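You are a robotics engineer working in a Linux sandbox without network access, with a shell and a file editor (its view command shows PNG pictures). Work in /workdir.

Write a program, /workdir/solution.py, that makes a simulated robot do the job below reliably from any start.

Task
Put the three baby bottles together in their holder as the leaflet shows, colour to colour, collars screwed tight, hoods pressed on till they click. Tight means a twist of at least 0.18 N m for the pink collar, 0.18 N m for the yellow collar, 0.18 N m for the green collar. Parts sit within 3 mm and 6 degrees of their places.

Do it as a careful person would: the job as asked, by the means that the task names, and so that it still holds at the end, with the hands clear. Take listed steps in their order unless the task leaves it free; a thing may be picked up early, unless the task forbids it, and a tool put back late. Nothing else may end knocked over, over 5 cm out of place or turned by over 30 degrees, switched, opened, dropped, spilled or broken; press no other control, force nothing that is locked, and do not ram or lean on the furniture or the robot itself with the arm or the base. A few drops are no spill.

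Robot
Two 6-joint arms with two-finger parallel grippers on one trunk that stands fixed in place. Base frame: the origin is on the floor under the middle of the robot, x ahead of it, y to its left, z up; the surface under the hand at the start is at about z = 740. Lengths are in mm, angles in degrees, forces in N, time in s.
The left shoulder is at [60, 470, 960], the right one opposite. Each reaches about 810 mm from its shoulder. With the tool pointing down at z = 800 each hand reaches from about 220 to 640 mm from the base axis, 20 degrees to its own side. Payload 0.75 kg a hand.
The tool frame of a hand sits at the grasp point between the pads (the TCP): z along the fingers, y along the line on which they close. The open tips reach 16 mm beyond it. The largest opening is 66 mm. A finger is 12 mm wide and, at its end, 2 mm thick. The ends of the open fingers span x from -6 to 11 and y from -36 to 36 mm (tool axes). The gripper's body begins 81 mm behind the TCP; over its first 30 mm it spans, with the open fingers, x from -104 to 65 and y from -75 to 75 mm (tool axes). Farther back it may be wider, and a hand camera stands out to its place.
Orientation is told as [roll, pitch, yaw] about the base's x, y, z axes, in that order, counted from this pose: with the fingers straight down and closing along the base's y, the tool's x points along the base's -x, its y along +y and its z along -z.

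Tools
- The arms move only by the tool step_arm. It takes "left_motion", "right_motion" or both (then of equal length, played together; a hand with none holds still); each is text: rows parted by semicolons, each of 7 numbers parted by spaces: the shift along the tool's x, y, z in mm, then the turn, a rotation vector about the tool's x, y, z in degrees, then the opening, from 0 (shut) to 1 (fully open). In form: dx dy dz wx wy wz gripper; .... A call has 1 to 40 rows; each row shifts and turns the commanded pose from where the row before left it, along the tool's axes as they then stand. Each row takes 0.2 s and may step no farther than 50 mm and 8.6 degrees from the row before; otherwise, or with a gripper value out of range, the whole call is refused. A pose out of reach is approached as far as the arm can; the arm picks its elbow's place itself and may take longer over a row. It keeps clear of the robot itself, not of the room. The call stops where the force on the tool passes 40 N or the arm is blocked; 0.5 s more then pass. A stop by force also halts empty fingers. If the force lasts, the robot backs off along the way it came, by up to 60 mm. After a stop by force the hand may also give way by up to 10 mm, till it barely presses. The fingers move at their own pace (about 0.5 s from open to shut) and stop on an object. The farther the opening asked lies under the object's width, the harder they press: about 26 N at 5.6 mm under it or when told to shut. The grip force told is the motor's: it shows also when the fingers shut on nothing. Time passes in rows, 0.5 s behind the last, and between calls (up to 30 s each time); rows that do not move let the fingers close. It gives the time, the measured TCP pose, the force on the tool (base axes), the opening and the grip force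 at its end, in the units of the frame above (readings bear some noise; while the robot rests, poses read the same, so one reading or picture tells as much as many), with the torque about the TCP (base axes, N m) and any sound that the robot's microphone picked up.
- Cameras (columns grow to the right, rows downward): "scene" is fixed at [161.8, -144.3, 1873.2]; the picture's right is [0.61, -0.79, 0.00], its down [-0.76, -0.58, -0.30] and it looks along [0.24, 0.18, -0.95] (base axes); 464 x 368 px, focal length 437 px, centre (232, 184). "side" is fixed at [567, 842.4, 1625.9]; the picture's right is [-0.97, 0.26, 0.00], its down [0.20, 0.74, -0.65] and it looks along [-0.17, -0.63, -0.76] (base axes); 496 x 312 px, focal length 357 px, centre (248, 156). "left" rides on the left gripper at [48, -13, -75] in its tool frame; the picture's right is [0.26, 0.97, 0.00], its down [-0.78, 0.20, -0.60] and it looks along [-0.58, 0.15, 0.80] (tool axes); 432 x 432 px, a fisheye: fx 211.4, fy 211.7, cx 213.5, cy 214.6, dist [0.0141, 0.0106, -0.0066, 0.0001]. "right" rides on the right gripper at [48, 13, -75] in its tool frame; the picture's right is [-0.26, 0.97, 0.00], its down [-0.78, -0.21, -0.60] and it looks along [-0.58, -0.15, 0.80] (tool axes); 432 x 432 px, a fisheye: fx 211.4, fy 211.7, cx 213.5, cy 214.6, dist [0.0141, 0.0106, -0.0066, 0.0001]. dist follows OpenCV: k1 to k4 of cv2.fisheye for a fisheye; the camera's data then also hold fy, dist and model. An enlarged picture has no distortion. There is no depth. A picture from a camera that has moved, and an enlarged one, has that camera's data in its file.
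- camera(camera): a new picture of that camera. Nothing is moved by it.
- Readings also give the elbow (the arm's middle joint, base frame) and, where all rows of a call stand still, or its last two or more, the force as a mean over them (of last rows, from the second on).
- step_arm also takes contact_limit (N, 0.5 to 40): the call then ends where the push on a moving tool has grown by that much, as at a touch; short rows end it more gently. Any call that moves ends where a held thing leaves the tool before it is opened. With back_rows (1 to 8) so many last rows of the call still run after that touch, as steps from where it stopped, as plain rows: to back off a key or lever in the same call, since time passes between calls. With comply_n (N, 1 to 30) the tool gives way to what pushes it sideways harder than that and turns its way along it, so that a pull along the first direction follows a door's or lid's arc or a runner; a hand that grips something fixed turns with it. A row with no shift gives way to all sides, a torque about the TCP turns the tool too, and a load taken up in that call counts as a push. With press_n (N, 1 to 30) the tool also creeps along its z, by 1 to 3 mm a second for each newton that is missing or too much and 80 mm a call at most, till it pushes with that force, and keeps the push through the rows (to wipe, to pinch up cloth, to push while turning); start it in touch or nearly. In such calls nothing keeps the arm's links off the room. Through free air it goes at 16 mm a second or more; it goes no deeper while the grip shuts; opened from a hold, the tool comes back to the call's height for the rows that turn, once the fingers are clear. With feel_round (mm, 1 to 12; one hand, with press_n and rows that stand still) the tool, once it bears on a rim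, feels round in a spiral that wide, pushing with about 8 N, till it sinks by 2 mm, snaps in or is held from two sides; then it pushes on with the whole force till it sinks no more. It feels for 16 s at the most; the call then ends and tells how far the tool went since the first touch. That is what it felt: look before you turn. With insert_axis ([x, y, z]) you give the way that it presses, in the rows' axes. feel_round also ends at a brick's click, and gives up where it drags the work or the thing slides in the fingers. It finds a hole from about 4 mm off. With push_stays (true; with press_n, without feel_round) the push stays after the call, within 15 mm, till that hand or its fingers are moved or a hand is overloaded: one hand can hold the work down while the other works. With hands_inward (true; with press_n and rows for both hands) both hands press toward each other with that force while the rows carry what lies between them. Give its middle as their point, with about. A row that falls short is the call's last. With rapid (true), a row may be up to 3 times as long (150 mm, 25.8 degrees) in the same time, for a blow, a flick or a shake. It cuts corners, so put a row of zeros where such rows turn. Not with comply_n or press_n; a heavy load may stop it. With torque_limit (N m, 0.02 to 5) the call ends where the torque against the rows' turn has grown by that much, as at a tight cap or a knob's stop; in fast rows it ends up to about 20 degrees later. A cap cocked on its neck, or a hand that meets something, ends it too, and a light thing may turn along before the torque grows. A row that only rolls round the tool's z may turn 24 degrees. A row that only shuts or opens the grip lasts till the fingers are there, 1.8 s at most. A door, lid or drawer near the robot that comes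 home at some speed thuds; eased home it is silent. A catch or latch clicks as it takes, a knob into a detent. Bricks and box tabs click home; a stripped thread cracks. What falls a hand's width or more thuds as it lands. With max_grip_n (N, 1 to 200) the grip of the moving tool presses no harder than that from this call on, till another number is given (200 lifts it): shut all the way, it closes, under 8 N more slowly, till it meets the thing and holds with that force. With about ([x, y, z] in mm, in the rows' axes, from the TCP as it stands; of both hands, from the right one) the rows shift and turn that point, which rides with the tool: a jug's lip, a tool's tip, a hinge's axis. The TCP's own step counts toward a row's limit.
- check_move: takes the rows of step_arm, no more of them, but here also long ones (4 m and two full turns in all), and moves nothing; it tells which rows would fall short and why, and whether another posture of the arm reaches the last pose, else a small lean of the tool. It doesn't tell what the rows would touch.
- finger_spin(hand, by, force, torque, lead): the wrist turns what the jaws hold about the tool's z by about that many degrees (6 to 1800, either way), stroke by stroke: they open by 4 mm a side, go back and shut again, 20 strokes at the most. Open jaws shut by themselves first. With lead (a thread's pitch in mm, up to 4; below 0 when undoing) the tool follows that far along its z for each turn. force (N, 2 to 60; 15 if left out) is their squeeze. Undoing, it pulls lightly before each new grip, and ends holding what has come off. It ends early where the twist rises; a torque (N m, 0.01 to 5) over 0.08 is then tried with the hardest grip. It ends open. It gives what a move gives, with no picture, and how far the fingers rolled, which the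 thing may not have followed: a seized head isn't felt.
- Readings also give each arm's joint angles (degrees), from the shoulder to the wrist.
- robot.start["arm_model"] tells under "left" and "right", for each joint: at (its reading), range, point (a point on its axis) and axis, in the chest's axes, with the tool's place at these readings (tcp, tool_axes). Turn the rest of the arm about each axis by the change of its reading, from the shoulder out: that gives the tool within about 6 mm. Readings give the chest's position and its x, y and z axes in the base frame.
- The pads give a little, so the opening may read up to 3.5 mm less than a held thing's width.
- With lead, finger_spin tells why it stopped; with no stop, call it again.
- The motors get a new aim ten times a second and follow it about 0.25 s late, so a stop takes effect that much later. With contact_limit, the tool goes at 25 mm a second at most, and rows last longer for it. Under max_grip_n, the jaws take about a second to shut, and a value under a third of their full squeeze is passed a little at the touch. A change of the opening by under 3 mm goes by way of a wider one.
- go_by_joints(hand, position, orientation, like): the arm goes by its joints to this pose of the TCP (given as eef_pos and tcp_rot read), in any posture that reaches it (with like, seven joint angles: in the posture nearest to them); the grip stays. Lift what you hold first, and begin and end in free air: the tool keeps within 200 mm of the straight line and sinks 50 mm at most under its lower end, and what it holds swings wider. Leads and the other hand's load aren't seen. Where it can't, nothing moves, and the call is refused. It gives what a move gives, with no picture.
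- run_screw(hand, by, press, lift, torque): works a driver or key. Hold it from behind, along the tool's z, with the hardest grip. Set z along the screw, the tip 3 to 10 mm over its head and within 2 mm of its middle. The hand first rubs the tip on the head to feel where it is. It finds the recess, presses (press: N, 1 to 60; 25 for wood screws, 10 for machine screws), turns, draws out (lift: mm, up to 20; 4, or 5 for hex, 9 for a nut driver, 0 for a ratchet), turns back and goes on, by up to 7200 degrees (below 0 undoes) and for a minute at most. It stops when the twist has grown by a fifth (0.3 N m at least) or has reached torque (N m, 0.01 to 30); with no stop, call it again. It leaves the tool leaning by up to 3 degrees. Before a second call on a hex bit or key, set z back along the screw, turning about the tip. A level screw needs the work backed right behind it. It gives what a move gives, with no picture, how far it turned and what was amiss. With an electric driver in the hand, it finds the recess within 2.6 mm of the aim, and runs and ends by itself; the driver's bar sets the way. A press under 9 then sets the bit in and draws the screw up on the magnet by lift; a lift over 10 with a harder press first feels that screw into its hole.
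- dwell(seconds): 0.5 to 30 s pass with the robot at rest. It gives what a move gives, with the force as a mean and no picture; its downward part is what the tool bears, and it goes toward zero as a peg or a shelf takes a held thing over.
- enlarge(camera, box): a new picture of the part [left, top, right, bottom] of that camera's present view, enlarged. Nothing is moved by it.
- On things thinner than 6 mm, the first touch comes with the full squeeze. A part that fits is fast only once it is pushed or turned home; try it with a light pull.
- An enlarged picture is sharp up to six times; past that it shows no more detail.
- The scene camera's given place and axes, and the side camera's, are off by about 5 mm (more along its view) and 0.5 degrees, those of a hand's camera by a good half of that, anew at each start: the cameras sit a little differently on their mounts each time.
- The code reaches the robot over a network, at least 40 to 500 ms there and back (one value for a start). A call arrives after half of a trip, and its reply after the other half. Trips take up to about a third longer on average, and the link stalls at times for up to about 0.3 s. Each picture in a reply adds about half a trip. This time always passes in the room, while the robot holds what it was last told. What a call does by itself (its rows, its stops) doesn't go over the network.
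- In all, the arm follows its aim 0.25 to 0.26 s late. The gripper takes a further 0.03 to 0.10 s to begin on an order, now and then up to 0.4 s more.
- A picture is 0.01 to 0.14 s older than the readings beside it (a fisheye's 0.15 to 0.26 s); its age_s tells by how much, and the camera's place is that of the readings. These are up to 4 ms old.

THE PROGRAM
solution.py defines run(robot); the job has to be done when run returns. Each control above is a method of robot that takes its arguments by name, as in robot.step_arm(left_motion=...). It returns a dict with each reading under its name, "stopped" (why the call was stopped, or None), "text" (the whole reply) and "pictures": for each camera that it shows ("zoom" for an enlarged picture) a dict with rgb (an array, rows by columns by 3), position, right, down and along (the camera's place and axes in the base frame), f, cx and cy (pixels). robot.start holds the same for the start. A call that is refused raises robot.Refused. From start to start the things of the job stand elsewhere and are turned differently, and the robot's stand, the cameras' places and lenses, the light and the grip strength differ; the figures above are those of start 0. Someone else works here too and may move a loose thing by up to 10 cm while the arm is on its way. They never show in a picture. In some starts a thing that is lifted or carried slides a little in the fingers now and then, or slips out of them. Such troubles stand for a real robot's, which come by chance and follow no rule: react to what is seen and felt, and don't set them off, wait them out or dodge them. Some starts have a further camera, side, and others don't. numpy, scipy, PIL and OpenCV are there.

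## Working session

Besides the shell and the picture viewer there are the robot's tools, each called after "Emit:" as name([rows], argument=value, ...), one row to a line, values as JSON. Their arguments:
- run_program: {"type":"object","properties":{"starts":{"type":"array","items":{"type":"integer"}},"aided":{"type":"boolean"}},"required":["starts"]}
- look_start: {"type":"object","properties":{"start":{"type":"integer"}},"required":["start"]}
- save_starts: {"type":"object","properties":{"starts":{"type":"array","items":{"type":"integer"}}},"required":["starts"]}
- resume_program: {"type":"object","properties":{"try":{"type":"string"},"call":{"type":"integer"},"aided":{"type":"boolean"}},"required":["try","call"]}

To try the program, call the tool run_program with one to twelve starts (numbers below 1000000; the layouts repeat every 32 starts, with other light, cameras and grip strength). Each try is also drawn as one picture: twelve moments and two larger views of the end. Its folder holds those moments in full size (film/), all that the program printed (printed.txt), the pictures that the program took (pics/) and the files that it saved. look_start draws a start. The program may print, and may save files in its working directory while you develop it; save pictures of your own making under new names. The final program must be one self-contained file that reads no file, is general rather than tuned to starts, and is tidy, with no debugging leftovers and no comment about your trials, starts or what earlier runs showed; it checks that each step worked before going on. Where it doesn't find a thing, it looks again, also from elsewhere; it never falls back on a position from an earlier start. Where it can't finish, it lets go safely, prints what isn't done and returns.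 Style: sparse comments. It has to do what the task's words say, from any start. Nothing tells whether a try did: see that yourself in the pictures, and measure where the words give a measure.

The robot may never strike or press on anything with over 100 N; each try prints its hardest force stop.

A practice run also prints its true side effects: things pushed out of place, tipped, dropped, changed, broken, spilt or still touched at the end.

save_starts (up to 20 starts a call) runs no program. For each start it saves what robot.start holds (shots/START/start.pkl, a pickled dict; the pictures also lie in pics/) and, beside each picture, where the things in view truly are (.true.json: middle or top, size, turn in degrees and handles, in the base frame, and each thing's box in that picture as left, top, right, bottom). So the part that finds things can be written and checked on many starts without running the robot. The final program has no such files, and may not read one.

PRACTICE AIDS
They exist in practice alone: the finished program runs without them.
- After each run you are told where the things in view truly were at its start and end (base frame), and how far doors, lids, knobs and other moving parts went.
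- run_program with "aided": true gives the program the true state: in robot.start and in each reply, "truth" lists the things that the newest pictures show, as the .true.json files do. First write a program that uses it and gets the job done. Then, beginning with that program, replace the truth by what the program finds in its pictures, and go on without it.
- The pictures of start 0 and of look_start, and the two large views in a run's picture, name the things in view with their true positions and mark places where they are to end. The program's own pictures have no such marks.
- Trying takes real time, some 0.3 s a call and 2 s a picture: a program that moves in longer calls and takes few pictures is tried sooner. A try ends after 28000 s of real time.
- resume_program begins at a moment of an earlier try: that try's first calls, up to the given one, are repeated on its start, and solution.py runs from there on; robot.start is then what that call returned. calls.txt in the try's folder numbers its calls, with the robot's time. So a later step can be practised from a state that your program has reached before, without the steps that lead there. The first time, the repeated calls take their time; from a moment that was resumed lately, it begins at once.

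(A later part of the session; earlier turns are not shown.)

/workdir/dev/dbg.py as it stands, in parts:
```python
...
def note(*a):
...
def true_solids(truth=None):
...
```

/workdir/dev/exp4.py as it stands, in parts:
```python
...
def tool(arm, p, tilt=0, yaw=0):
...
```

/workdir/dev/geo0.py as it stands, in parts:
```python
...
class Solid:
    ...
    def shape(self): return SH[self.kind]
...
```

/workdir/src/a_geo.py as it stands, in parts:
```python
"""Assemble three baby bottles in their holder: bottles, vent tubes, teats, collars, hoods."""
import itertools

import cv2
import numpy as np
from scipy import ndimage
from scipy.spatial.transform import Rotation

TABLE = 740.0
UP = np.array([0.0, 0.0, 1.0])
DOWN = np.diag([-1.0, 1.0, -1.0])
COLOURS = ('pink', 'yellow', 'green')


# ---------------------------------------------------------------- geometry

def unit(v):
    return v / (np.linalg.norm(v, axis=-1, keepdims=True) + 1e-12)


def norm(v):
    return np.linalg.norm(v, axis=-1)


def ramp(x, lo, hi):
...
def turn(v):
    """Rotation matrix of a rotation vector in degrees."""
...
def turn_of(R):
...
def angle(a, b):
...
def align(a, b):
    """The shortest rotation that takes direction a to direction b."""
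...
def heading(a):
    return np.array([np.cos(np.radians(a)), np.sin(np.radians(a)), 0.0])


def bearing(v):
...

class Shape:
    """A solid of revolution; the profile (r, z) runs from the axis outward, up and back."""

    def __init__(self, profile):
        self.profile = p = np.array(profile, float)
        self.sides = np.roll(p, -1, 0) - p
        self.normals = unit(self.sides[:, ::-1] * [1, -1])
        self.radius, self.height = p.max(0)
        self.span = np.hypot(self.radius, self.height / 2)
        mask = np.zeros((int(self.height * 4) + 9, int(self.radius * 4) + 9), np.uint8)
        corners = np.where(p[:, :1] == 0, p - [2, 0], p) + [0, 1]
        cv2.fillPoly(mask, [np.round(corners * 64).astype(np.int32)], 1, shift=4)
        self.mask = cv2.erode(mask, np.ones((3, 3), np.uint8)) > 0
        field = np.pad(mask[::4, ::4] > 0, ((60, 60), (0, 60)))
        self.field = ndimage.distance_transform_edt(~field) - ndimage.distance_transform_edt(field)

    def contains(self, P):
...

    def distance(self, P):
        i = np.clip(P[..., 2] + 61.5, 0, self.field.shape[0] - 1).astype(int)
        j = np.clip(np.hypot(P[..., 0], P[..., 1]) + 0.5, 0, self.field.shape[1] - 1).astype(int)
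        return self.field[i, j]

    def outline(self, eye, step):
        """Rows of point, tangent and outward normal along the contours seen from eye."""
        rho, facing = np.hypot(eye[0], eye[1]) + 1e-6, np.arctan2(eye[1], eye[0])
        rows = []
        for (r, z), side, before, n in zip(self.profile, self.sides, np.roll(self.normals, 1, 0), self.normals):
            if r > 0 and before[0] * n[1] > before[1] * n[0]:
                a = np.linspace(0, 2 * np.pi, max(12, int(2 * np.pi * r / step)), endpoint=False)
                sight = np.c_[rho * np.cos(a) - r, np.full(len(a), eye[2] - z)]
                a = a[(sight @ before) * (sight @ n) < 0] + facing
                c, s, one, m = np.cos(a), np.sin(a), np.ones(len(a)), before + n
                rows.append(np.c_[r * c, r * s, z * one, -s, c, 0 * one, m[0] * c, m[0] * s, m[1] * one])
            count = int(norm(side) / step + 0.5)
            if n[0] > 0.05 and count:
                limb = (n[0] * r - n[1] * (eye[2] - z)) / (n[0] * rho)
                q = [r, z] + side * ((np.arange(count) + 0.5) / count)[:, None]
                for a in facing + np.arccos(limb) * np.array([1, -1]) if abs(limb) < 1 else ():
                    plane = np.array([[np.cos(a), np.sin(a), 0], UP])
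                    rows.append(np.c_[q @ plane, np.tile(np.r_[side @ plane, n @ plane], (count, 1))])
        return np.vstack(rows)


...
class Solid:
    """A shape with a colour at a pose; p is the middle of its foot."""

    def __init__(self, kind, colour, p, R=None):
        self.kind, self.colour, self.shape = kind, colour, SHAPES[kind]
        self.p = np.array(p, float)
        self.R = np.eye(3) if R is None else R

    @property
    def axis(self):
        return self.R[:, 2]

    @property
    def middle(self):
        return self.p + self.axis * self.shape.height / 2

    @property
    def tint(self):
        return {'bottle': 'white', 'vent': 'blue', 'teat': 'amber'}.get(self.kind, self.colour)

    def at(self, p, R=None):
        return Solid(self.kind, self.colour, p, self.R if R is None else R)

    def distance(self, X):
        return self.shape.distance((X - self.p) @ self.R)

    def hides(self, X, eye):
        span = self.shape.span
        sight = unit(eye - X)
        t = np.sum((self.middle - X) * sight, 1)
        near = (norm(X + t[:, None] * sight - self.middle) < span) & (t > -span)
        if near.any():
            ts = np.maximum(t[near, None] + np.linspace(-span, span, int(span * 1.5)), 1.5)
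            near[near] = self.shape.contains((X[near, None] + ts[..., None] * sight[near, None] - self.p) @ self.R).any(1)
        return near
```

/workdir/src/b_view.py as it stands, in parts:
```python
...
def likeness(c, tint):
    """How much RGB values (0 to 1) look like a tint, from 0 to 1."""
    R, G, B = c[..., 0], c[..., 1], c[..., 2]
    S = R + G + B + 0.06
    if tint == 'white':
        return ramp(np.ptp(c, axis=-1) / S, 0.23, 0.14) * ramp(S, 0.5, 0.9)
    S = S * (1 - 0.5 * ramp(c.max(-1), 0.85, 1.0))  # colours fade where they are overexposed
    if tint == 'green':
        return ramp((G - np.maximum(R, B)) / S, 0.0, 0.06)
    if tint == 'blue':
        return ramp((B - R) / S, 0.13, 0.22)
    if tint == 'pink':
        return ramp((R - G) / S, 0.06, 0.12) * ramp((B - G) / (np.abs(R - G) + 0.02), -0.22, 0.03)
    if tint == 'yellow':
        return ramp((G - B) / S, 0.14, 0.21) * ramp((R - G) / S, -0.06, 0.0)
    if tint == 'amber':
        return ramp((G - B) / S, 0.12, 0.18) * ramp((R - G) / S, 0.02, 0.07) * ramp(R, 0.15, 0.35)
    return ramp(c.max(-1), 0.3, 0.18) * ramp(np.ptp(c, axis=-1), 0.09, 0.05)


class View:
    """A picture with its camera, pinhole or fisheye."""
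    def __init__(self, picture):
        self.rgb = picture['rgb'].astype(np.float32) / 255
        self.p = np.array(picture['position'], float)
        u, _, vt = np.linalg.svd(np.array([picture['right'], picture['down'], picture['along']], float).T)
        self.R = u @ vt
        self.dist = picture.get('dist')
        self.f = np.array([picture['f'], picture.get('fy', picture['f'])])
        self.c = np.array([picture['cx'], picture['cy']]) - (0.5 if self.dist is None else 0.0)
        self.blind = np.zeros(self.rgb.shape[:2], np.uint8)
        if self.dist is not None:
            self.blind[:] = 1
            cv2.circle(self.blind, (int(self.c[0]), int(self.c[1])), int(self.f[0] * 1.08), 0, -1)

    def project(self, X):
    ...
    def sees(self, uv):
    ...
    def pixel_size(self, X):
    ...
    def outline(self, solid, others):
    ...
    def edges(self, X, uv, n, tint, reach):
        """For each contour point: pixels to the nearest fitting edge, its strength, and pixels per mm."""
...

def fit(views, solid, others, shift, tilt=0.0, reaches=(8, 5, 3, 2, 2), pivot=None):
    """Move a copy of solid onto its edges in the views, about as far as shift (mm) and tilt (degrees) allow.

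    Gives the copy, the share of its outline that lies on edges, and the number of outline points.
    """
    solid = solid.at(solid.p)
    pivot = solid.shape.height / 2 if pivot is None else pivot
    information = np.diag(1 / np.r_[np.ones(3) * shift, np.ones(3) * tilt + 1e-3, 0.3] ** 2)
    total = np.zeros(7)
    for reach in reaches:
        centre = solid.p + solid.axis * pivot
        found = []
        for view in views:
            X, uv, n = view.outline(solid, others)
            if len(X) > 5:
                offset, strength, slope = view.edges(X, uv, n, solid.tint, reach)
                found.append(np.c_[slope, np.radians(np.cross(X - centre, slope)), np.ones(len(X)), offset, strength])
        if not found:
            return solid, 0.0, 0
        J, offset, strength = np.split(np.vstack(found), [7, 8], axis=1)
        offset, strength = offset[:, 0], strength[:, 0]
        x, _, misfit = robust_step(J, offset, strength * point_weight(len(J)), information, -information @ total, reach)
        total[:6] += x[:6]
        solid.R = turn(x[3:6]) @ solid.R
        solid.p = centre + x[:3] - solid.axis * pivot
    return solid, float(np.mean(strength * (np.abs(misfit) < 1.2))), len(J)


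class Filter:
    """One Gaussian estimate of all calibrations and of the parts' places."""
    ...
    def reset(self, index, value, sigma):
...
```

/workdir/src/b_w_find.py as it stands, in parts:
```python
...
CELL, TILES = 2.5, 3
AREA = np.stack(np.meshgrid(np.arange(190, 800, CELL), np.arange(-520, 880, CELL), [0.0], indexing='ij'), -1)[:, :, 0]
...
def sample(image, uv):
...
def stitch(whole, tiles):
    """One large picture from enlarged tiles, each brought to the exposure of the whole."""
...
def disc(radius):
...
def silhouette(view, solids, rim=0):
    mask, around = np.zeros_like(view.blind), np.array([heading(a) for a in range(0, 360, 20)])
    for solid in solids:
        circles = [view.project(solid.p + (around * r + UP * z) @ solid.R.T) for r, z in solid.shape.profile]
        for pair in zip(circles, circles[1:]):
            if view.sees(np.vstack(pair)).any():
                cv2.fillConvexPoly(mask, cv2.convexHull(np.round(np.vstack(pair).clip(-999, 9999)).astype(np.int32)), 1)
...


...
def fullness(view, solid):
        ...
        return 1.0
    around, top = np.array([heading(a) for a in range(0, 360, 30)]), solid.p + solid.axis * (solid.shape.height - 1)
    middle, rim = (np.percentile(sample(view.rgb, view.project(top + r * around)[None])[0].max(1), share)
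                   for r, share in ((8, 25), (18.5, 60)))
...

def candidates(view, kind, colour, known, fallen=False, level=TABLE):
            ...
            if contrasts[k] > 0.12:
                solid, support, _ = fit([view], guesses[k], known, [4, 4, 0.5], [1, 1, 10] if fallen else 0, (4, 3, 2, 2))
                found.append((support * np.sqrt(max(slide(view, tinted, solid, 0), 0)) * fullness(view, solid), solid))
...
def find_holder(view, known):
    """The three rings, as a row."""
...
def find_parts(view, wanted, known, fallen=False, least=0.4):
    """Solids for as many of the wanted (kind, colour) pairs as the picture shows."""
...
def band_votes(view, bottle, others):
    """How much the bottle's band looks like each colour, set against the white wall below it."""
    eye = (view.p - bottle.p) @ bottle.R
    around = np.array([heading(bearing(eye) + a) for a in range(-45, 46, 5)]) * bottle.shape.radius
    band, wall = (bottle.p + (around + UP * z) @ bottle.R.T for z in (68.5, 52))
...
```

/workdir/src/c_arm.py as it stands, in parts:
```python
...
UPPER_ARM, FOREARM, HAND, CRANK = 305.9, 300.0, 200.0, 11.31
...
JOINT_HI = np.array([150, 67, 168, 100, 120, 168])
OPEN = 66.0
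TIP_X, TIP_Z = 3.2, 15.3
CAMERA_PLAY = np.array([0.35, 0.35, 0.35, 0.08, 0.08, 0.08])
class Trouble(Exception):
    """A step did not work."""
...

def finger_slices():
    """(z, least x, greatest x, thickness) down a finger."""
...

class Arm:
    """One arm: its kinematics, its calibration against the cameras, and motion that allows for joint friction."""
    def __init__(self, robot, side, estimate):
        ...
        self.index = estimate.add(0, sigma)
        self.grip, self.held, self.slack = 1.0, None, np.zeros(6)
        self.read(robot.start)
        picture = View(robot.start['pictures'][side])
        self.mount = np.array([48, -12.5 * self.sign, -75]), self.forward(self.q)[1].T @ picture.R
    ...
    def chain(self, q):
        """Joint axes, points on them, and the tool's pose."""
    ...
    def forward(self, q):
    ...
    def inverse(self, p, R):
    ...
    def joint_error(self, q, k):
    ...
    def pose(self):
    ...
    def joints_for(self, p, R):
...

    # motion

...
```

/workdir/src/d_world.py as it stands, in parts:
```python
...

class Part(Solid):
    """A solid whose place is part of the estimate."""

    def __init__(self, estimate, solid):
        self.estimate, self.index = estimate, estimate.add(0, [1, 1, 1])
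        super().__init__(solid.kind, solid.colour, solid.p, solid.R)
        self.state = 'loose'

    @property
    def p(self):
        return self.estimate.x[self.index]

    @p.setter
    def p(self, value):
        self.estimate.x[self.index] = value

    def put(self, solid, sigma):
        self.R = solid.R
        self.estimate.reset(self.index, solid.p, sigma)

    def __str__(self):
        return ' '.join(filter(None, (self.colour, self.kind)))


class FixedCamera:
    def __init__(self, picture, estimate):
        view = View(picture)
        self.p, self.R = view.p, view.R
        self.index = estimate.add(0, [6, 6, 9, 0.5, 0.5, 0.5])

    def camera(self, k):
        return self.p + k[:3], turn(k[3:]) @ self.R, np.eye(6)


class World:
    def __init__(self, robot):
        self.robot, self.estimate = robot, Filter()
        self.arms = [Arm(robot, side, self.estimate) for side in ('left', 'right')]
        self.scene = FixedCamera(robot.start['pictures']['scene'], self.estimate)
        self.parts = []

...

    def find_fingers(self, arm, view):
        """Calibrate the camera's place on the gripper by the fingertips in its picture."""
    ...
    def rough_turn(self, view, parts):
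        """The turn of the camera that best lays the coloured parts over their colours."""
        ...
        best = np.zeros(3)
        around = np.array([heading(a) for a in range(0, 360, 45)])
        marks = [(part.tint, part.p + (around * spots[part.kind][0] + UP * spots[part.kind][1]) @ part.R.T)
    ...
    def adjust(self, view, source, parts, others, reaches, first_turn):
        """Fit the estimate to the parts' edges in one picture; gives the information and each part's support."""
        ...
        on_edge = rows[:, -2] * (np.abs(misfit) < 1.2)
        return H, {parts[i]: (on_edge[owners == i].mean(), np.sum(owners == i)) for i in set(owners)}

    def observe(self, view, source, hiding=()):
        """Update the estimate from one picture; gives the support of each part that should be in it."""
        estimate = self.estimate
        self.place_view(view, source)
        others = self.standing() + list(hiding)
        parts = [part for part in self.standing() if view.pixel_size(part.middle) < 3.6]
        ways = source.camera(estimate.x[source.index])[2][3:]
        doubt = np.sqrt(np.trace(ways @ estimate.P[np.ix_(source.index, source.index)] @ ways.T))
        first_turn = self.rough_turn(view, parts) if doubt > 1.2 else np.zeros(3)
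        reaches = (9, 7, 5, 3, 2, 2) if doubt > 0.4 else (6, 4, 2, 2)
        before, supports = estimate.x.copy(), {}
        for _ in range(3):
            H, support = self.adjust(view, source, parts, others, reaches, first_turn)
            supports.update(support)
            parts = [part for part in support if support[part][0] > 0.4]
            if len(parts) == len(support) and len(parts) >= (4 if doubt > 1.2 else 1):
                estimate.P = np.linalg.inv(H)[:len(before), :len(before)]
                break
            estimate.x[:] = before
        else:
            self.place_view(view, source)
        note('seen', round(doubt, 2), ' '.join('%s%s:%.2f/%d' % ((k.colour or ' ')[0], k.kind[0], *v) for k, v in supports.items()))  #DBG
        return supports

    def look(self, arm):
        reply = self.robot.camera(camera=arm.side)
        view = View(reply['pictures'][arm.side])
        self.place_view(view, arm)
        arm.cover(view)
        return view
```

```bash
cd /workdir; python3 - <<'E'
f='src/a_geo.py'; s=open(f).read()
s=s.replace("""    return np.array([np.cos(np.radians(a)), np.sin(np.radians(a)), 0.0])
""","""    a = np.radians(a)
    return np.stack([np.cos(a), np.sin(a), 0 * a], -1)
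""")
s=s.replace('''class Shape:
''','''def eased(count):
    """Shares of a way, one a row, that start and end gently."""
    return (1 - np.cos(np.pi * np.arange(1, count + 1) / count))[:, None] / 2


class Shape:
''')
s=s.replace("""        field = np.pad(mask[::4, ::4] > 0, ((60, 60), (0, 60)))
        self.field = ndimage.distance_transform_edt(~field) - ndimage.distance_transform_edt(field)
""","""        self.skin = np.vstack([heading(np.linspace(0, 360, int(3 * r) + 2)) * r + UP * z for a, side in zip(p, self.sides)
                               for r, z in np.linspace(a, a + side, int(norm(side) / 2) + 2)])
""")
a=s.index("    def distance(self, P):"); b=s.index("    def outline(self, eye")
s=s[:a]+s[b:]
a=s.index("    def distance(self, X):"); b=s.index("    def hides(")
s=s[:a]+'''    @property
    def lean(self):
        return angle(self.axis, UP)

    def skin(self, every=1):
        return self.p + self.shape.skin[::every] @ self.R.T

'''+s[b:]
open(f,'w').write(s)

f='src/b_view.py'; s=open(f).read()
s=s.replace('''def fit(views, solid, others, shift, tilt=0.0, reaches=(8, 5, 3, 2, 2), pivot=None):
    """Move a copy of solid onto its edges in the views, about as far as shift (mm) and tilt (degrees) allow.

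    Gives the copy, the share of its outline that lies on edges, and the number of outline points.
    """''','''def fit(views, solid, others, shift, tilt=0.0, reaches=(8, 5, 3, 2, 2), pivot=None, frame=np.eye(3)):
    """Move a copy of solid onto its edges, about as far as shift (mm) and tilt (degrees) allow in frame's axes.

    Gives the copy and the share of its outline that lies on edges.
    """''')
s=s.replace("""    information = np.diag(1 / np.r_[np.ones(3) * shift, np.ones(3) * tilt + 1e-3, 0.3] ** 2)
""","""    information = block_diag(*(frame / (np.ones(3) * sigma + 1e-3) ** 2 @ frame.T for sigma in (shift, tilt)), 10.0)
""")
s=s.replace("return solid, 0.0, 0","return solid, 0.0").replace(" < 1.2))), len(J)"," < 1.2)))")
s=s.replace("""    S = S * (1 - 0.5""","""    if tint == 'wood':
        return ramp((R - B) / S, 0.12, 0.2)
    S = S * (1 - 0.5""")
s=s.replace("""        self.blind = np.zeros(self.rgb""","""        self.placed, self.support = False, {}
        self.blind = np.zeros(self.rgb""")
open(f,'w').write(s)
f='src/a_geo.py'; s=open(f).read()
s=s.replace("from scipy import ndimage\n","from scipy import ndimage\nfrom scipy.linalg import block_diag\n")
open(f,'w').write(s)

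f='src/b_w_find.py'; s=open(f).read()
s=s.replace("solid, support, _ = fit","solid, support = fit")
s=s.replace("np.array([heading(a) for a in range(0, 360, 20)])","heading(np.arange(0, 360, 20))")
s=s.replace("np.array([heading(a) for a in range(0, 360, 30)])","heading(np.arange(0, 360, 30))")
s=s.replace("np.array([heading(bearing(eye) + a) for a in range(-45, 46, 5)])","heading(bearing(eye) + np.arange(-45, 46, 5))")
open(f,'w').write(s)

f='src/c_arm.py'; s=open(f).read()
s=s.replace("""OPEN = 66.0
""","""STIFFNESS = np.array([0.75, 4.63, 3.96, 1.36, 0.65, 0.18])  # N m per degree
ROW_STEP = np.array([4.5, 4.5, 5, 8, 7, 8])
OPEN = 66.0
""")
a=s.index("def finger_slices"); b=s.index("class Arm:")
s=s[:a]+'''# z, least x, greatest x and thickness along a finger
FINGER = np.array([(15.3, -1.7, 8, 1.5), (5, -3.8, 10, 6), (-8, -6.5, 12.7, 11.5), (-22, -9.5, 15.5, 17),
                   (-40, -13, 21, 25), (-55, -16, 32, 36), (-78, -16, 32, 36)])


def hand_points(width):
    """Points on the fingers, the gripper's body, its camera, its motor and the wrist, in the tool frame."""
    slices = np.vstack([FINGER, (FINGER[1:] + FINGER[:-1]) / 2])
    points = [(x, side * (width / 2 + t), z) for z, lo, hi, thick in slices
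              for x in (lo, (lo + hi) / 2, hi) for t in (0, thick) for side in (1, -1)]
    points += itertools.product(range(-30, 31, 15), range(-75, 76, 15), (-81,))
    points += itertools.product((45, 55, 65), range(-30, 31, 12), (-70,))
    points += itertools.product(range(-104, -40, 15), range(-26, 27, 13), (-93,))
    points += itertools.product((-104, -35, 35, 65), (-30, 0, 30), (-112, -130))
    points += itertools.product((-40, 0, 40), (-40, 0, 40), (-160, -200))
    return np.array(points, float)


'''+s[b:]
s=s.replace("""        self.grip, self.held, self.slack = 1.0, None, np.zeros(6)
        self.read(robot.start)
""","""        self.grip, self.held, self.heard, self.knows_fingers = 1.0, None, '', False
        self.read(robot.start)
        self.planned = self.command = self.q
        self.slack, self.push = np.zeros(6), None
""")
a=s.index("    # motion"); 
s=s[:a]+'''    def doubt(self):
        """Degrees by which the camera's direction is uncertain."""
        ways = self.camera(self.estimate.x[self.index])[2][3:]
        return np.sqrt(np.trace(ways @ self.estimate.P[np.ix_(self.index, self.index)] @ ways.T))

    def levers(self, q, point):
        """Millimetres that a point of the tool moves per radian of each joint."""
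        axes, points, p, R = self.chain(q + self.joint_error(q, self.estimate.x[self.index]))
        return np.cross(axes, p + R @ point - points)

    def cover(self, view):
        """Mark the pixels that this hand's own fingers hide."""
        p, R = self.pose()
        for side, pair in itertools.product((1, -1), zip(FINGER, FINGER[1:])):
            corners = [(x, side * (self.width / 2 + t), z) for z, lo, hi, thick in pair for x in (lo, hi) for t in (0, thick)]
            hull = cv2.convexHull(np.round(view.project(p + np.array(corners) @ R.T)).astype(np.int32))
            cv2.fillConvexPoly(view.blind, hull, 1)
        view.blind[int(view.c[1] + 0.8 * view.f[1]):] = 1
        view.blind = cv2.dilate(view.blind, np.ones((5, 5), np.uint8))

    def load(self):
        """The held part where it is now."""
        p, R = self.pose()
        return self.held.at(p + R @ self.hold[0], R @ self.hold[1])

    def set_hold(self, solid):
        p, R = self.pose()
        self.hold = R.T @ (solid.p - p), R.T @ solid.R

    # motion

    def read(self, reply):
        R = Rotation.from_euler('xyz', reply[self.side + '_tcp_rot'], degrees=True).as_matrix() @ DOWN
        self.q = self.inverse(np.array(reply[self.side + '_eef_pos']), R)
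        self.width = reply[self.side + '_width']
        self.force = np.array(reply.get(self.side + '_mean force', reply[self.side + '_contact_force']))
        self.torque = np.array(reply[self.side + '_torque'])
        self.heard += str(reply.get('heard', ''))
        return reply

    def aim(self, q, slack, push=0.0):
        """The command under which the joints rest at q and push down; slack is the way each last moved."""
        reach = UPPER_ARM * np.sin(np.radians(q[1] + CRANK)) + FOREARM * np.sin(np.radians(q[1] + q[2]))
        sag = np.array([0, 0.21 - 0.00275 * reach, -0.47, 0, 0, 0])
        friction = np.array([0.1, 0.0017 * reach, 0.44, 0.18, 0.22, 0.15])
        bend = -self.levers(q, UP * 12)[:, 2] * push / 1000 / STIFFNESS if push else 0
        return q + sag + slack * friction + bend

    def send(self, rows, **options):
        text = ';'.join(' '.join('%.3f' % v for v in row) for row in rows)
        stopped = self.read(self.robot.step_arm(**{self.side + '_motion': text}, **options))['stopped']
        if stopped:
            self.planned = self.command = self.q
        if self.held and self.grip == 0 and self.width < 0.6 * 2 * GRIPS[self.held.kind].radius:
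            part, self.held = self.held, None
            part.state = 'lost'
            raise Trouble('the %s slipped out of the fingers' % part)
        return stopped

    def follow(self, path, push=None, rest=0, **options):
        """Run along joint positions, one a row, in free air or pushing down (N); gives the reason of a stop."""
        if self.push is None:
            self.planned, self.command = self.q, self.aim(self.q, self.slack)
        rows, pushes = [], np.zeros(len(path)) + (0 if push is None else push)
        self.push = None if push is None else pushes[-1]
        for q, force in zip(path, pushes):
            self.slack = np.where(np.abs(q - self.planned) > 0.02, np.sign(q - self.planned), self.slack)
            p, R = self.forward(self.command)
            self.planned, self.command = q, self.aim(q, self.slack, force)
            p1, R1 = self.forward(self.command)
            parts = int(max(norm(p1 - p) / 49, norm(turn_of(R.T @ R1)) / 8.5)) + 1
            part = turn_of(R.T @ R1) / parts
            rows += [[*((R @ turn(part * i)).T @ (p1 - p) / parts), *part, self.grip] for i in range(parts)]
        rows += [[0, 0, 0, 0, 0, 0, self.grip]] * rest
        for i in range(0, len(rows), 40):
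            stopped = self.send(rows[i:i + 40], **options)
            if stopped:
                return stopped
        return None

    def move(self, path, **options):
        stopped = self.follow(path, **options)
        if stopped:
            raise Trouble('the %s arm was stopped: %s' % (self.side, stopped))

    def press(self, force, rows=4):
        """Push straight down from where the tool is."""
        if self.push is None:
            self.command = self.aim(self.q, self.slack)
        self.push, self.planned = self.push or 0.0, self.q
        self.slack = np.array([0, 1, 1, 0, 0, 0]) * (force > 0)
        return self.follow([self.q] * rows, np.linspace(self.push, force, rows + 1)[1:], rest=3 * (force > 0))

    def line(self, p, R, pace=25.0, start=None):
        """Joint positions along a straight line of the true tool."""
        p0, R0 = start or self.pose()
        swing = turn_of(R @ R0.T)
        s = eased(int(1.4 * max(norm(p - p0) / pace, norm(swing) / 7)) + 1)
        return list(self.joints_for(p0 + s * (p - p0), turn(s * swing) @ R0))

    def shifted(self, offset, pace=25.0):
        p, R = self.pose()
        return self.line(p + offset, R, pace)

    @staticmethod
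    def swing(q0, q1):
        return list(q0 + eased(int(1.4 * np.max(np.abs(q1 - q0) / ROW_STEP)) + 1) * (q1 - q0))

    def settle(self, p, R, point, within=0.6):
        """Creep until a point of the tool is where the pose puts it; small steps are left to the freer joints."""
        for attempt in range(7):
            p1, R1 = self.pose()
            off, askew = p + R @ point - p1 - R1 @ point, norm(turn_of(R @ R1.T))
            if attempt == 6 or (norm(off * [1, 1, 0.6]) < within + 0.05 * attempt and askew < 1.5):
                note('settled', attempt, off, round(askew, 1))  #DBG
                return
            if norm(off) > 3 or askew >= 1.5:
                self.move(self.line(p, R, 6))
                continue
            J = np.radians(self.levers(self.q, point))
            spread = J * np.array([1, 1, 0, 2, 4, 0])[:, None]
            step = spread @ np.linalg.solve(J.T @ spread + np.eye(3), off)
            self.move([self.q + step * (np.abs(step) * norm(J) > 0.25)])

    def set_grip(self, opening):
        self.grip = float(np.clip(opening / OPEN, 0, 1))
        self.send([[0, 0, 0, 0, 0, 0, self.grip]])
'''
open(f,'w').write(s)

f='src/d_world.py'; s=open(f).read()
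a=s.index("class Part(Solid)"); b=s.index("    def find_fingers")
s=s[:a]+'''class Part(Solid):
    """A solid whose place is part of the estimate; it is lost, loose, held or fitted."""

    def __init__(self, estimate, kind, colour=None):
        self.estimate, self.index = estimate, estimate.add(0, [1, 1, 1])
        super().__init__(kind, colour, np.zeros(3))
        self.state, self.votes = 'lost', np.zeros(3)

    @property
    def p(self):
        return self.estimate.x[self.index]

    @p.setter
    def p(self, value):
        self.estimate.x[self.index] = value

    def put(self, solid, sigma, state='loose'):
        self.R, self.state = solid.R, state
        self.estimate.reset(self.index, solid.p, sigma)

    def __str__(self):
        return ' '.join(filter(None, (self.colour, self.kind)))


class FixedCamera:
    def __init__(self, picture, estimate):
        view = View(picture)
        self.p, self.R = view.p, view.R
        self.index = estimate.add(0, [6, 6, 9, 0.5, 0.5, 0.5])

    def camera(self, k):
        return self.p + k[:3], turn(k[3:]) @ self.R, np.eye(6)

    def doubt(self):
        return 0.5


def cell_of(X):
    return tuple(np.clip((X[..., k] - AREA[0, 0, k]) / CELL + 0.5, 0, AREA.shape[k] - 1).astype(int) for k in (0, 1))


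def widened(height, radius):
    return cv2.dilate(height, (disc(radius) > 0).astype(np.uint8))


class Clutter:
    """Unknown things on the table: the columns in front of which most pictures show no bare wood."""
    LEVELS = np.array([5, 16, 35, 55, 70, 100, 150, 220, 330])

    def __init__(self):
        self.points = AREA[::2, ::2] + UP * (TABLE + self.LEVELS[:-1, None, None, None])
        self.covered, self.seen = np.zeros((2, *self.points.shape[:3]), np.float32)

    def add(self, view, known):
        bare = likeness(cv2.blur(view.rgb, (3, 3)), 'wood')
        free = ((view.blind == 0) & ~silhouette(view, known, 2)).astype(np.float32)
        for k, points in enumerate(self.points):
            uv = view.project(points)
            weight = sample(free, uv) * view.sees(uv) * ramp(view.pixel_size(points), 3.5, 1.5)
            self.covered[k] += weight * (1 - sample(bare, uv))
            self.seen[k] += weight

    def height(self):
        filled = [cv2.morphologyEx(cv2.medianBlur(level.astype(np.uint8), 3), cv2.MORPH_CLOSE, np.ones((7, 7), np.uint8))
                  for level in self.covered > 0.65 * self.seen + 0.05]
        count = np.cumprod(filled, 0).sum(0)
        height = (TABLE + self.LEVELS[count] * (count > 0)).astype(np.float32)
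        return cv2.resize(height, AREA.shape[1::-1], interpolation=cv2.INTER_NEAREST)


class Ground:
    """Heights of all that stands on the table, for a hand that comes from above."""

    def __init__(self, solids, clutter):
        height = np.full(AREA.shape[:2], TABLE, np.float32)
        for solid in solids:
            X = solid.skin()
            np.maximum.at(height, cell_of(X), X[:, 2])
        self.tight, self.near, self.wide = (widened(height, radius) for radius in (2.5, 8, 22))
        self.clutter, self.near_clutter = clutter, widened(clutter, 12)

    @staticmethod
    def depth(height, X):
        """How far the lowest of each set of points lies under the heights."""
        return (height[cell_of(X)] - X[..., 2]).max(-1)

    def cost(self, X):
        tight, near, wide, clutter, near_clutter = (
            self.depth(height, X) for height in (self.tight, self.near, self.wide, self.clutter, self.near_clutter))
        return (100 * ramp(tight, -1.5, 2) + 4 * ramp(near, -2, 6) + ramp(wide, -2, 15)
                + 12 * ramp(clutter, 0, 30) + 3 * ramp(near_clutter, 0, 15))


class World:
    def __init__(self, robot):
        self.robot, self.estimate, self.clutter = robot, Filter(), Clutter()
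        self.arms = [Arm(robot, side, self.estimate) for side in ('left', 'right')]
        self.scene = FixedCamera(robot.start['pictures']['scene'], self.estimate)
        self.stacks = [[Part(self.estimate, 'ring', colour)] for colour in COLOURS]
        self.parts = [stack[0] for stack in self.stacks]
        self.parts += [Part(self.estimate, kind, colour if kind in ('collar', 'hood') else None)
                       for kind in ORDER for colour in COLOURS]

    def having(self, *states):
        return [part for part in self.parts if part.state in states]

    def standing(self):
        return self.having('loose', 'fitted')

    def ground(self, without=()):
        return Ground([part for part in self.standing() if part not in without], self.clutter.height())

    def loosen(self, parts, together, each=0.0):
        """Admit that these parts may have been pushed sideways."""
        if parts:
            level = np.eye(3)[:2]
            ways = np.vstack([np.tile(level * together, len(parts)), block_diag(*[level * each] * len(parts))])
            self.estimate.loosen(np.concatenate([part.index for part in parts]), ways)

    def place_view(self, view, source):
        view.p, view.R, _ = source.camera(self.estimate.x[source.index])

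'''+s[b:]
s=s.replace("np.array([heading(a) for a in range(0, 360, 45)])","heading(np.arange(0, 360, 45))")
a=s.index("    def observe(")
s=s[:a]+'''    def observe(self, view, source, hiding=()):
        """Update the estimate from one picture, and note in it how well it bears out each part."""
        estimate, doubt = self.estimate, source.doubt()
        self.place_view(view, source)
        others = self.standing() + list(hiding)
        parts = [part for part in self.standing() if view.pixel_size(part.middle) < 3.6]
        first_turn = self.rough_turn(view, parts) if doubt > 1.2 else np.zeros(3)
        reaches = (9, 7, 5, 3, 2, 2) if doubt > 0.4 else (6, 4, 2, 2)
        before, view.placed, view.support = estimate.x.copy(), doubt < 0.6, {}
        for _ in range(3):
            H, support = self.adjust(view, source, parts, others, reaches, first_turn)
            view.support.update(support)
            parts = [part for part in support if support[part] > 0.4]
            if len(parts) == len(support) and len(parts) >= (4 if doubt > 1.2 else 1):
                estimate.P, view.placed = np.linalg.inv(H)[:len(before), :len(before)], True
                break
            estimate.x[:] = before
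        else:
            self.place_view(view, source)
        note('seen', round(doubt, 2), view.placed, ' '.join('%s%s:%d' % ((k.colour or ' ')[0], k.kind[0], v * 100) for k, v in view.support.items()))  #DBG

    def in_plain_view(self, view, part, hiding):
        if view.pixel_size(part.middle) > 1.5:
            return False
        whole = part.shape.outline((view.p - part.p) @ part.R, max(1.2, 2.5 * view.pixel_size(part.middle)))
        return len(view.outline(part, self.standing() + hiding)[0]) > 0.6 * len(whole)

    def search(self, view, source, hiding=(), fallen=False, least=0.42):
        """Look for the lost parts in a picture."""
        lost = [part for part in self.having('lost') if part.kind != 'ring']
        found = find_parts(view, [(part.kind, part.colour) for part in lost], self.standing() + list(hiding), fallen, least)
        for solid in found:
            part = min((part for part in self.having('lost') if (part.kind, part.colour) == (solid.kind, solid.colour)),
                       key=lambda part: norm(part.p - solid.p))
            part.put(solid, [12, 12, 3 if fallen else 1.5])
            part.votes = np.zeros(3)
            note('found', part, part.p, round(part.lean))  #DBG
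        if found:
            self.observe(view, source, hiding)

    def digest(self, view, source, hiding):
        self.observe(view, source, hiding)
        if not view.placed:
            return
        for part in self.having('loose'):
            if view.support.get(part, 1) < 0.3 and self.in_plain_view(view, part, hiding):
                note('lost', part, part.p)  #DBG
                part.state = 'lost'
        self.search(view, source, hiding)
        self.clutter.add(view, self.standing() + hiding)
        for part in self.having('loose'):
            if part.kind == 'bottle' and view.support.get(part, 0) > 0.4:
                part.votes += band_votes(view, part, self.standing() + hiding)

    def find_held(self, arm, view):
        """See how the held part lies in the fingers; it may have slid."""
        options = dict(pivot=GRIPS[arm.held.kind].height, frame=arm.pose()[1])
        firm, support = fit([view], arm.load(), [], [1, 0.5, 1], [0.7, 1, 0.7], (5, 3, 2, 2), **options)
        slid, better = fit([view], arm.load(), [], [6, 0.7, 6], [1.5, 8, 1.5], (16, 12, 8, 5, 3, 2, 2), **options)
        note('held %.2f %.2f' % (support, better), firm.p - arm.load().p, turn_of(align(arm.load().axis, firm.axis)), slid.p - firm.p, turn_of(align(firm.axis, slid.axis)))  #DBG
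        if max(support, better) > 0.3:
            arm.set_hold(slid if better > support + 0.05 else firm)
        return arm.load()

    def look(self, arm):
        view = View(self.robot.camera(camera=arm.side)['pictures'][arm.side])
        arm.knows_fingers = arm.knows_fingers or (not arm.held and self.find_fingers(arm, view))
        self.place_view(view, arm)
        arm.cover(view)
        self.digest(view, arm, [self.find_held(arm, view)] if arm.held else [])
        sketch(view, self.standing() + ([arm.load()] if arm.held else []), arm.side)  #DBG
        return view

    def look_from_above(self):
        """Take in the whole table with the scene camera."""
        whole = self.robot.camera(camera='scene')['pictures']['scene']
        rows, columns = (np.linspace(0, size, TILES + 1).astype(int).tolist() for size in whole['rgb'].shape[:2])
        boxes = [[columns[j], rows[i], columns[j + 1], rows[i + 1]] for i in range(TILES) for j in range(TILES)]
        view = View(stitch(whole, [self.robot.enlarge(camera='scene', box=box)['pictures']['zoom'] for box in boxes]))
        self.observe(view, self.scene)
        self.follow_holder(view, self.scene)
        for part in self.having('loose'):
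            if view.support.get(part, 1) < 0.3:
                part.state = 'lost'
        self.search(view, self.scene, least=0.35)
        self.search(view, self.scene, fallen=True, least=0.35)
        sketch(view, self.standing(), 'scene', 1)  #DBG
        return view

    def follow_holder(self, view, source):
        """Find the holder if it isn't where it was thought to be, and take its bottles along."""
        if all(stack[0].state == 'fitted' and view.support.get(stack[0], 1) > 0.3 for stack in self.stacks):
            return
        for stack, ring in zip(self.stacks, find_holder(view, self.having('loose'))):
            shift = (ring.p - stack[0].p) * [1, 1, 0]
            for part in stack:
                part.put(ring if part is stack[0] else part.at(part.p + shift), [1, 1, 0.4], 'fitted')
            self.loosen(stack, 12)
        self.observe(view, source)
'''
s=s.replace("{parts[i]: (on_edge[owners == i].mean(), np.sum(owners == i)) for i in set(owners)}","{parts[i]: on_edge[owners == i].mean() for i in set(owners)}")
open(f,'w').write(s)

f='src/a_geo.py'; s=open(f).read()
s=s.replace("import itertools\n","import itertools\nfrom collections import namedtuple\n")
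s=s.replace("""COLOURS = ('pink', 'yellow', 'green')
""","""COLOURS = ('pink', 'yellow', 'green')
ORDER = ('bottle', 'vent', 'teat', 'collar', 'hood')

# Where a part is gripped: height over its foot, radius there, and how far the fingertips reach past that point.
Grip = namedtuple('Grip', 'height radius depth')
GRIPS = {'bottle': Grip(97, 20, 7), 'vent': Grip(60, 19.4, 3.5), 'teat': Grip(10, 13.6, 4.5),
         'collar': Grip(10.5, 27, 6), 'hood': Grip(18, 26.5, 9)}
# Where it goes: its foot over the table, how far above that it enters and is clear, and the push that seats it.
Seat = namedtuple('Seat', 'height entry clear push')
SEATS = {'bottle': Seat(12, 26, 26, 5), 'vent': Seat(60, 14, 56, 4), 'teat': Seat(124, 5, 8, 3),
         'collar': Seat(111, 15.5, 51, 6), 'hood': Seat(122.5, 7.5, 40, 17)}
""")
open(f,'w').write(s)
E
cat > dev/surv.py <<'E'
exec(open('/workdir/dev/lib.py').read())
import time
class Rep:
    def __init__(s,L): s.start=L[0][2]; s.q=[r for n,k,r in L if n in('camera','enlarge')]
    def camera(s,**k): return s.q.pop(0)
    enlarge=camera
sketch=lambda *a:None
ims=[]
for run in sys.argv[1:]:
    note(run)
    L=load(run); w=World(Rep(L)); T=true_solids(L[0][2]['truth']); t0=time.process_time()
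    v0=w.look_from_above(); n0=len(w.standing()); t1=time.process_time(); ds=[]
    for n,k,r in L:
        if n=='step_arm':
            for a in w.arms: a.read(r)
        if n=='camera' and k['camera']!='scene':
            a=w.arms[k['camera']=='right']; v=w.look(a); ds.append('%.2f%s'%(a.doubt(),'' if v.placed else '!'))
    w.observe(v0,w.scene); w.clutter.add(v0,w.standing())
    err=[min(norm((p.middle-t.middle)[:2]) for t in T if t.kind==p.kind) for p in w.standing()]
    vs=[(min((t for t in T if t.kind=='bottle'),key=lambda t:norm(t.p-p.p)).colour[0],p.votes) for p in w.parts if p.kind=='bottle']
    print(run,n0,len(w.standing()),'err %.1f %.1f'%(np.mean(err),max(err)),*ds,' '.join('%s%s'%x for x in vs),'%.1fs %.1fs'%(t1-t0,time.process_time()-t1))
    g=w.ground(); ims.append(np.dstack([g.clutter-740,(g.clutter-740)*3,(g.tight-740)*3]).clip(0,255)[::-1,::-1].astype(np.uint8))
while len(ims)%3: ims.append(ims[0]*0)
cv2.imwrite('/tmp/m.png',np.vstack([np.hstack(ims[i:i+3]) for i in range(0,len(ims),3)]))
E
export OMP_NUM_THREADS=1 OPENBLAS_NUM_THREADS=1; python3 dev/surv.py 020_start{0..11}
```

```text
020_start0 18 18 err 10.3 13.0 0.44 0.36 0.33 0.33 0.34 0.31 0.29 y[0.1 1.5 0. ] p[1.4 0.  0. ] g[0.  0.  5.7] 4.4s 2.4s
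020_start1 18 18 err 2.7 4.0 0.42 0.37 0.35 0.35 0.38 0.34 0.30 y[0.1 3.4 0. ] g[0.  0.  0.4] p[0. 0. 0.] 4.1s 3.0s
020_start2 16 18 err 1.5 3.1 0.43 0.37 0.35 0.33 0.36 0.32 0.29 g[0.  0.  1.1] y[0.2 2.9 0. ] p[1.7 0.2 0. ] 5.0s 3.4s
020_start3 18 18 err 2.3 4.6 0.40 0.37 0.35 0.35 0.47 0.37 0.30 p[0.2 0.  0. ] y[0. 0. 0.] g[0.  0.  0.8] 4.1s 2.5s
020_start4 18 18 err 7.3 9.0 0.42 0.36 0.34 0.34 0.37 0.32 0.29 y[0. 1. 0.] p[1.5 0.  0. ] g[0.  0.  3.4] 4.3s 2.3s
020_start5 18 18 err 1.5 2.0 0.28 0.25 0.22 0.22 0.26 0.23 0.21 g[0. 0. 2.] p[2.9 0.  0. ] y[0.  1.1 0. ] 5.8s 2.5s
020_start6 18 18 err 8.3 9.9 0.44 0.37 0.35 0.34 0.37 0.33 0.29 p[3.1 0.  0. ] y[0. 1. 0.] g[0.  0.1 4.3] 4.0s 2.5s
020_start7 18 18 err 3.1 3.8 0.40 0.35 0.34 0.33 0.35 0.31 0.29 p[2.9 0.  0. ] y[0.3 1.5 0. ] g[0.  0.6 3.5] 4.2s 2.6s
020_start8 18 18 err 5.0 5.6 0.42 0.37 0.35 0.34 0.39 0.34 0.30 y[0.  1.3 0. ] p[2.4 0.1 0. ] g[0.  0.1 2.3] 3.9s 2.4s
020_start9 18 18 err 6.6 9.3 0.40 0.35 0.34 0.34 0.36 0.32 0.29 p[4.9 0.  0. ] g[0.  0.  2.6] y[0.1 1.  0. ] 4.2s 2.4s
020_start10 18 18 err 5.6 6.7 0.43 0.36 0.35 0.35 0.38 0.33 0.29 p[0.9 0.  0. ] g[0.  0.  2.2] y[0. 3. 0.] 4.5s 2.7s
020_start11 18 18 err 5.2 7.0 0.38 0.34 0.32 0.32 0.36 0.32 0.28 p[3.5 0.  0. ] g[0. 0. 3.] y[0.1 2.7 0. ] 4.0s 2.3s
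```

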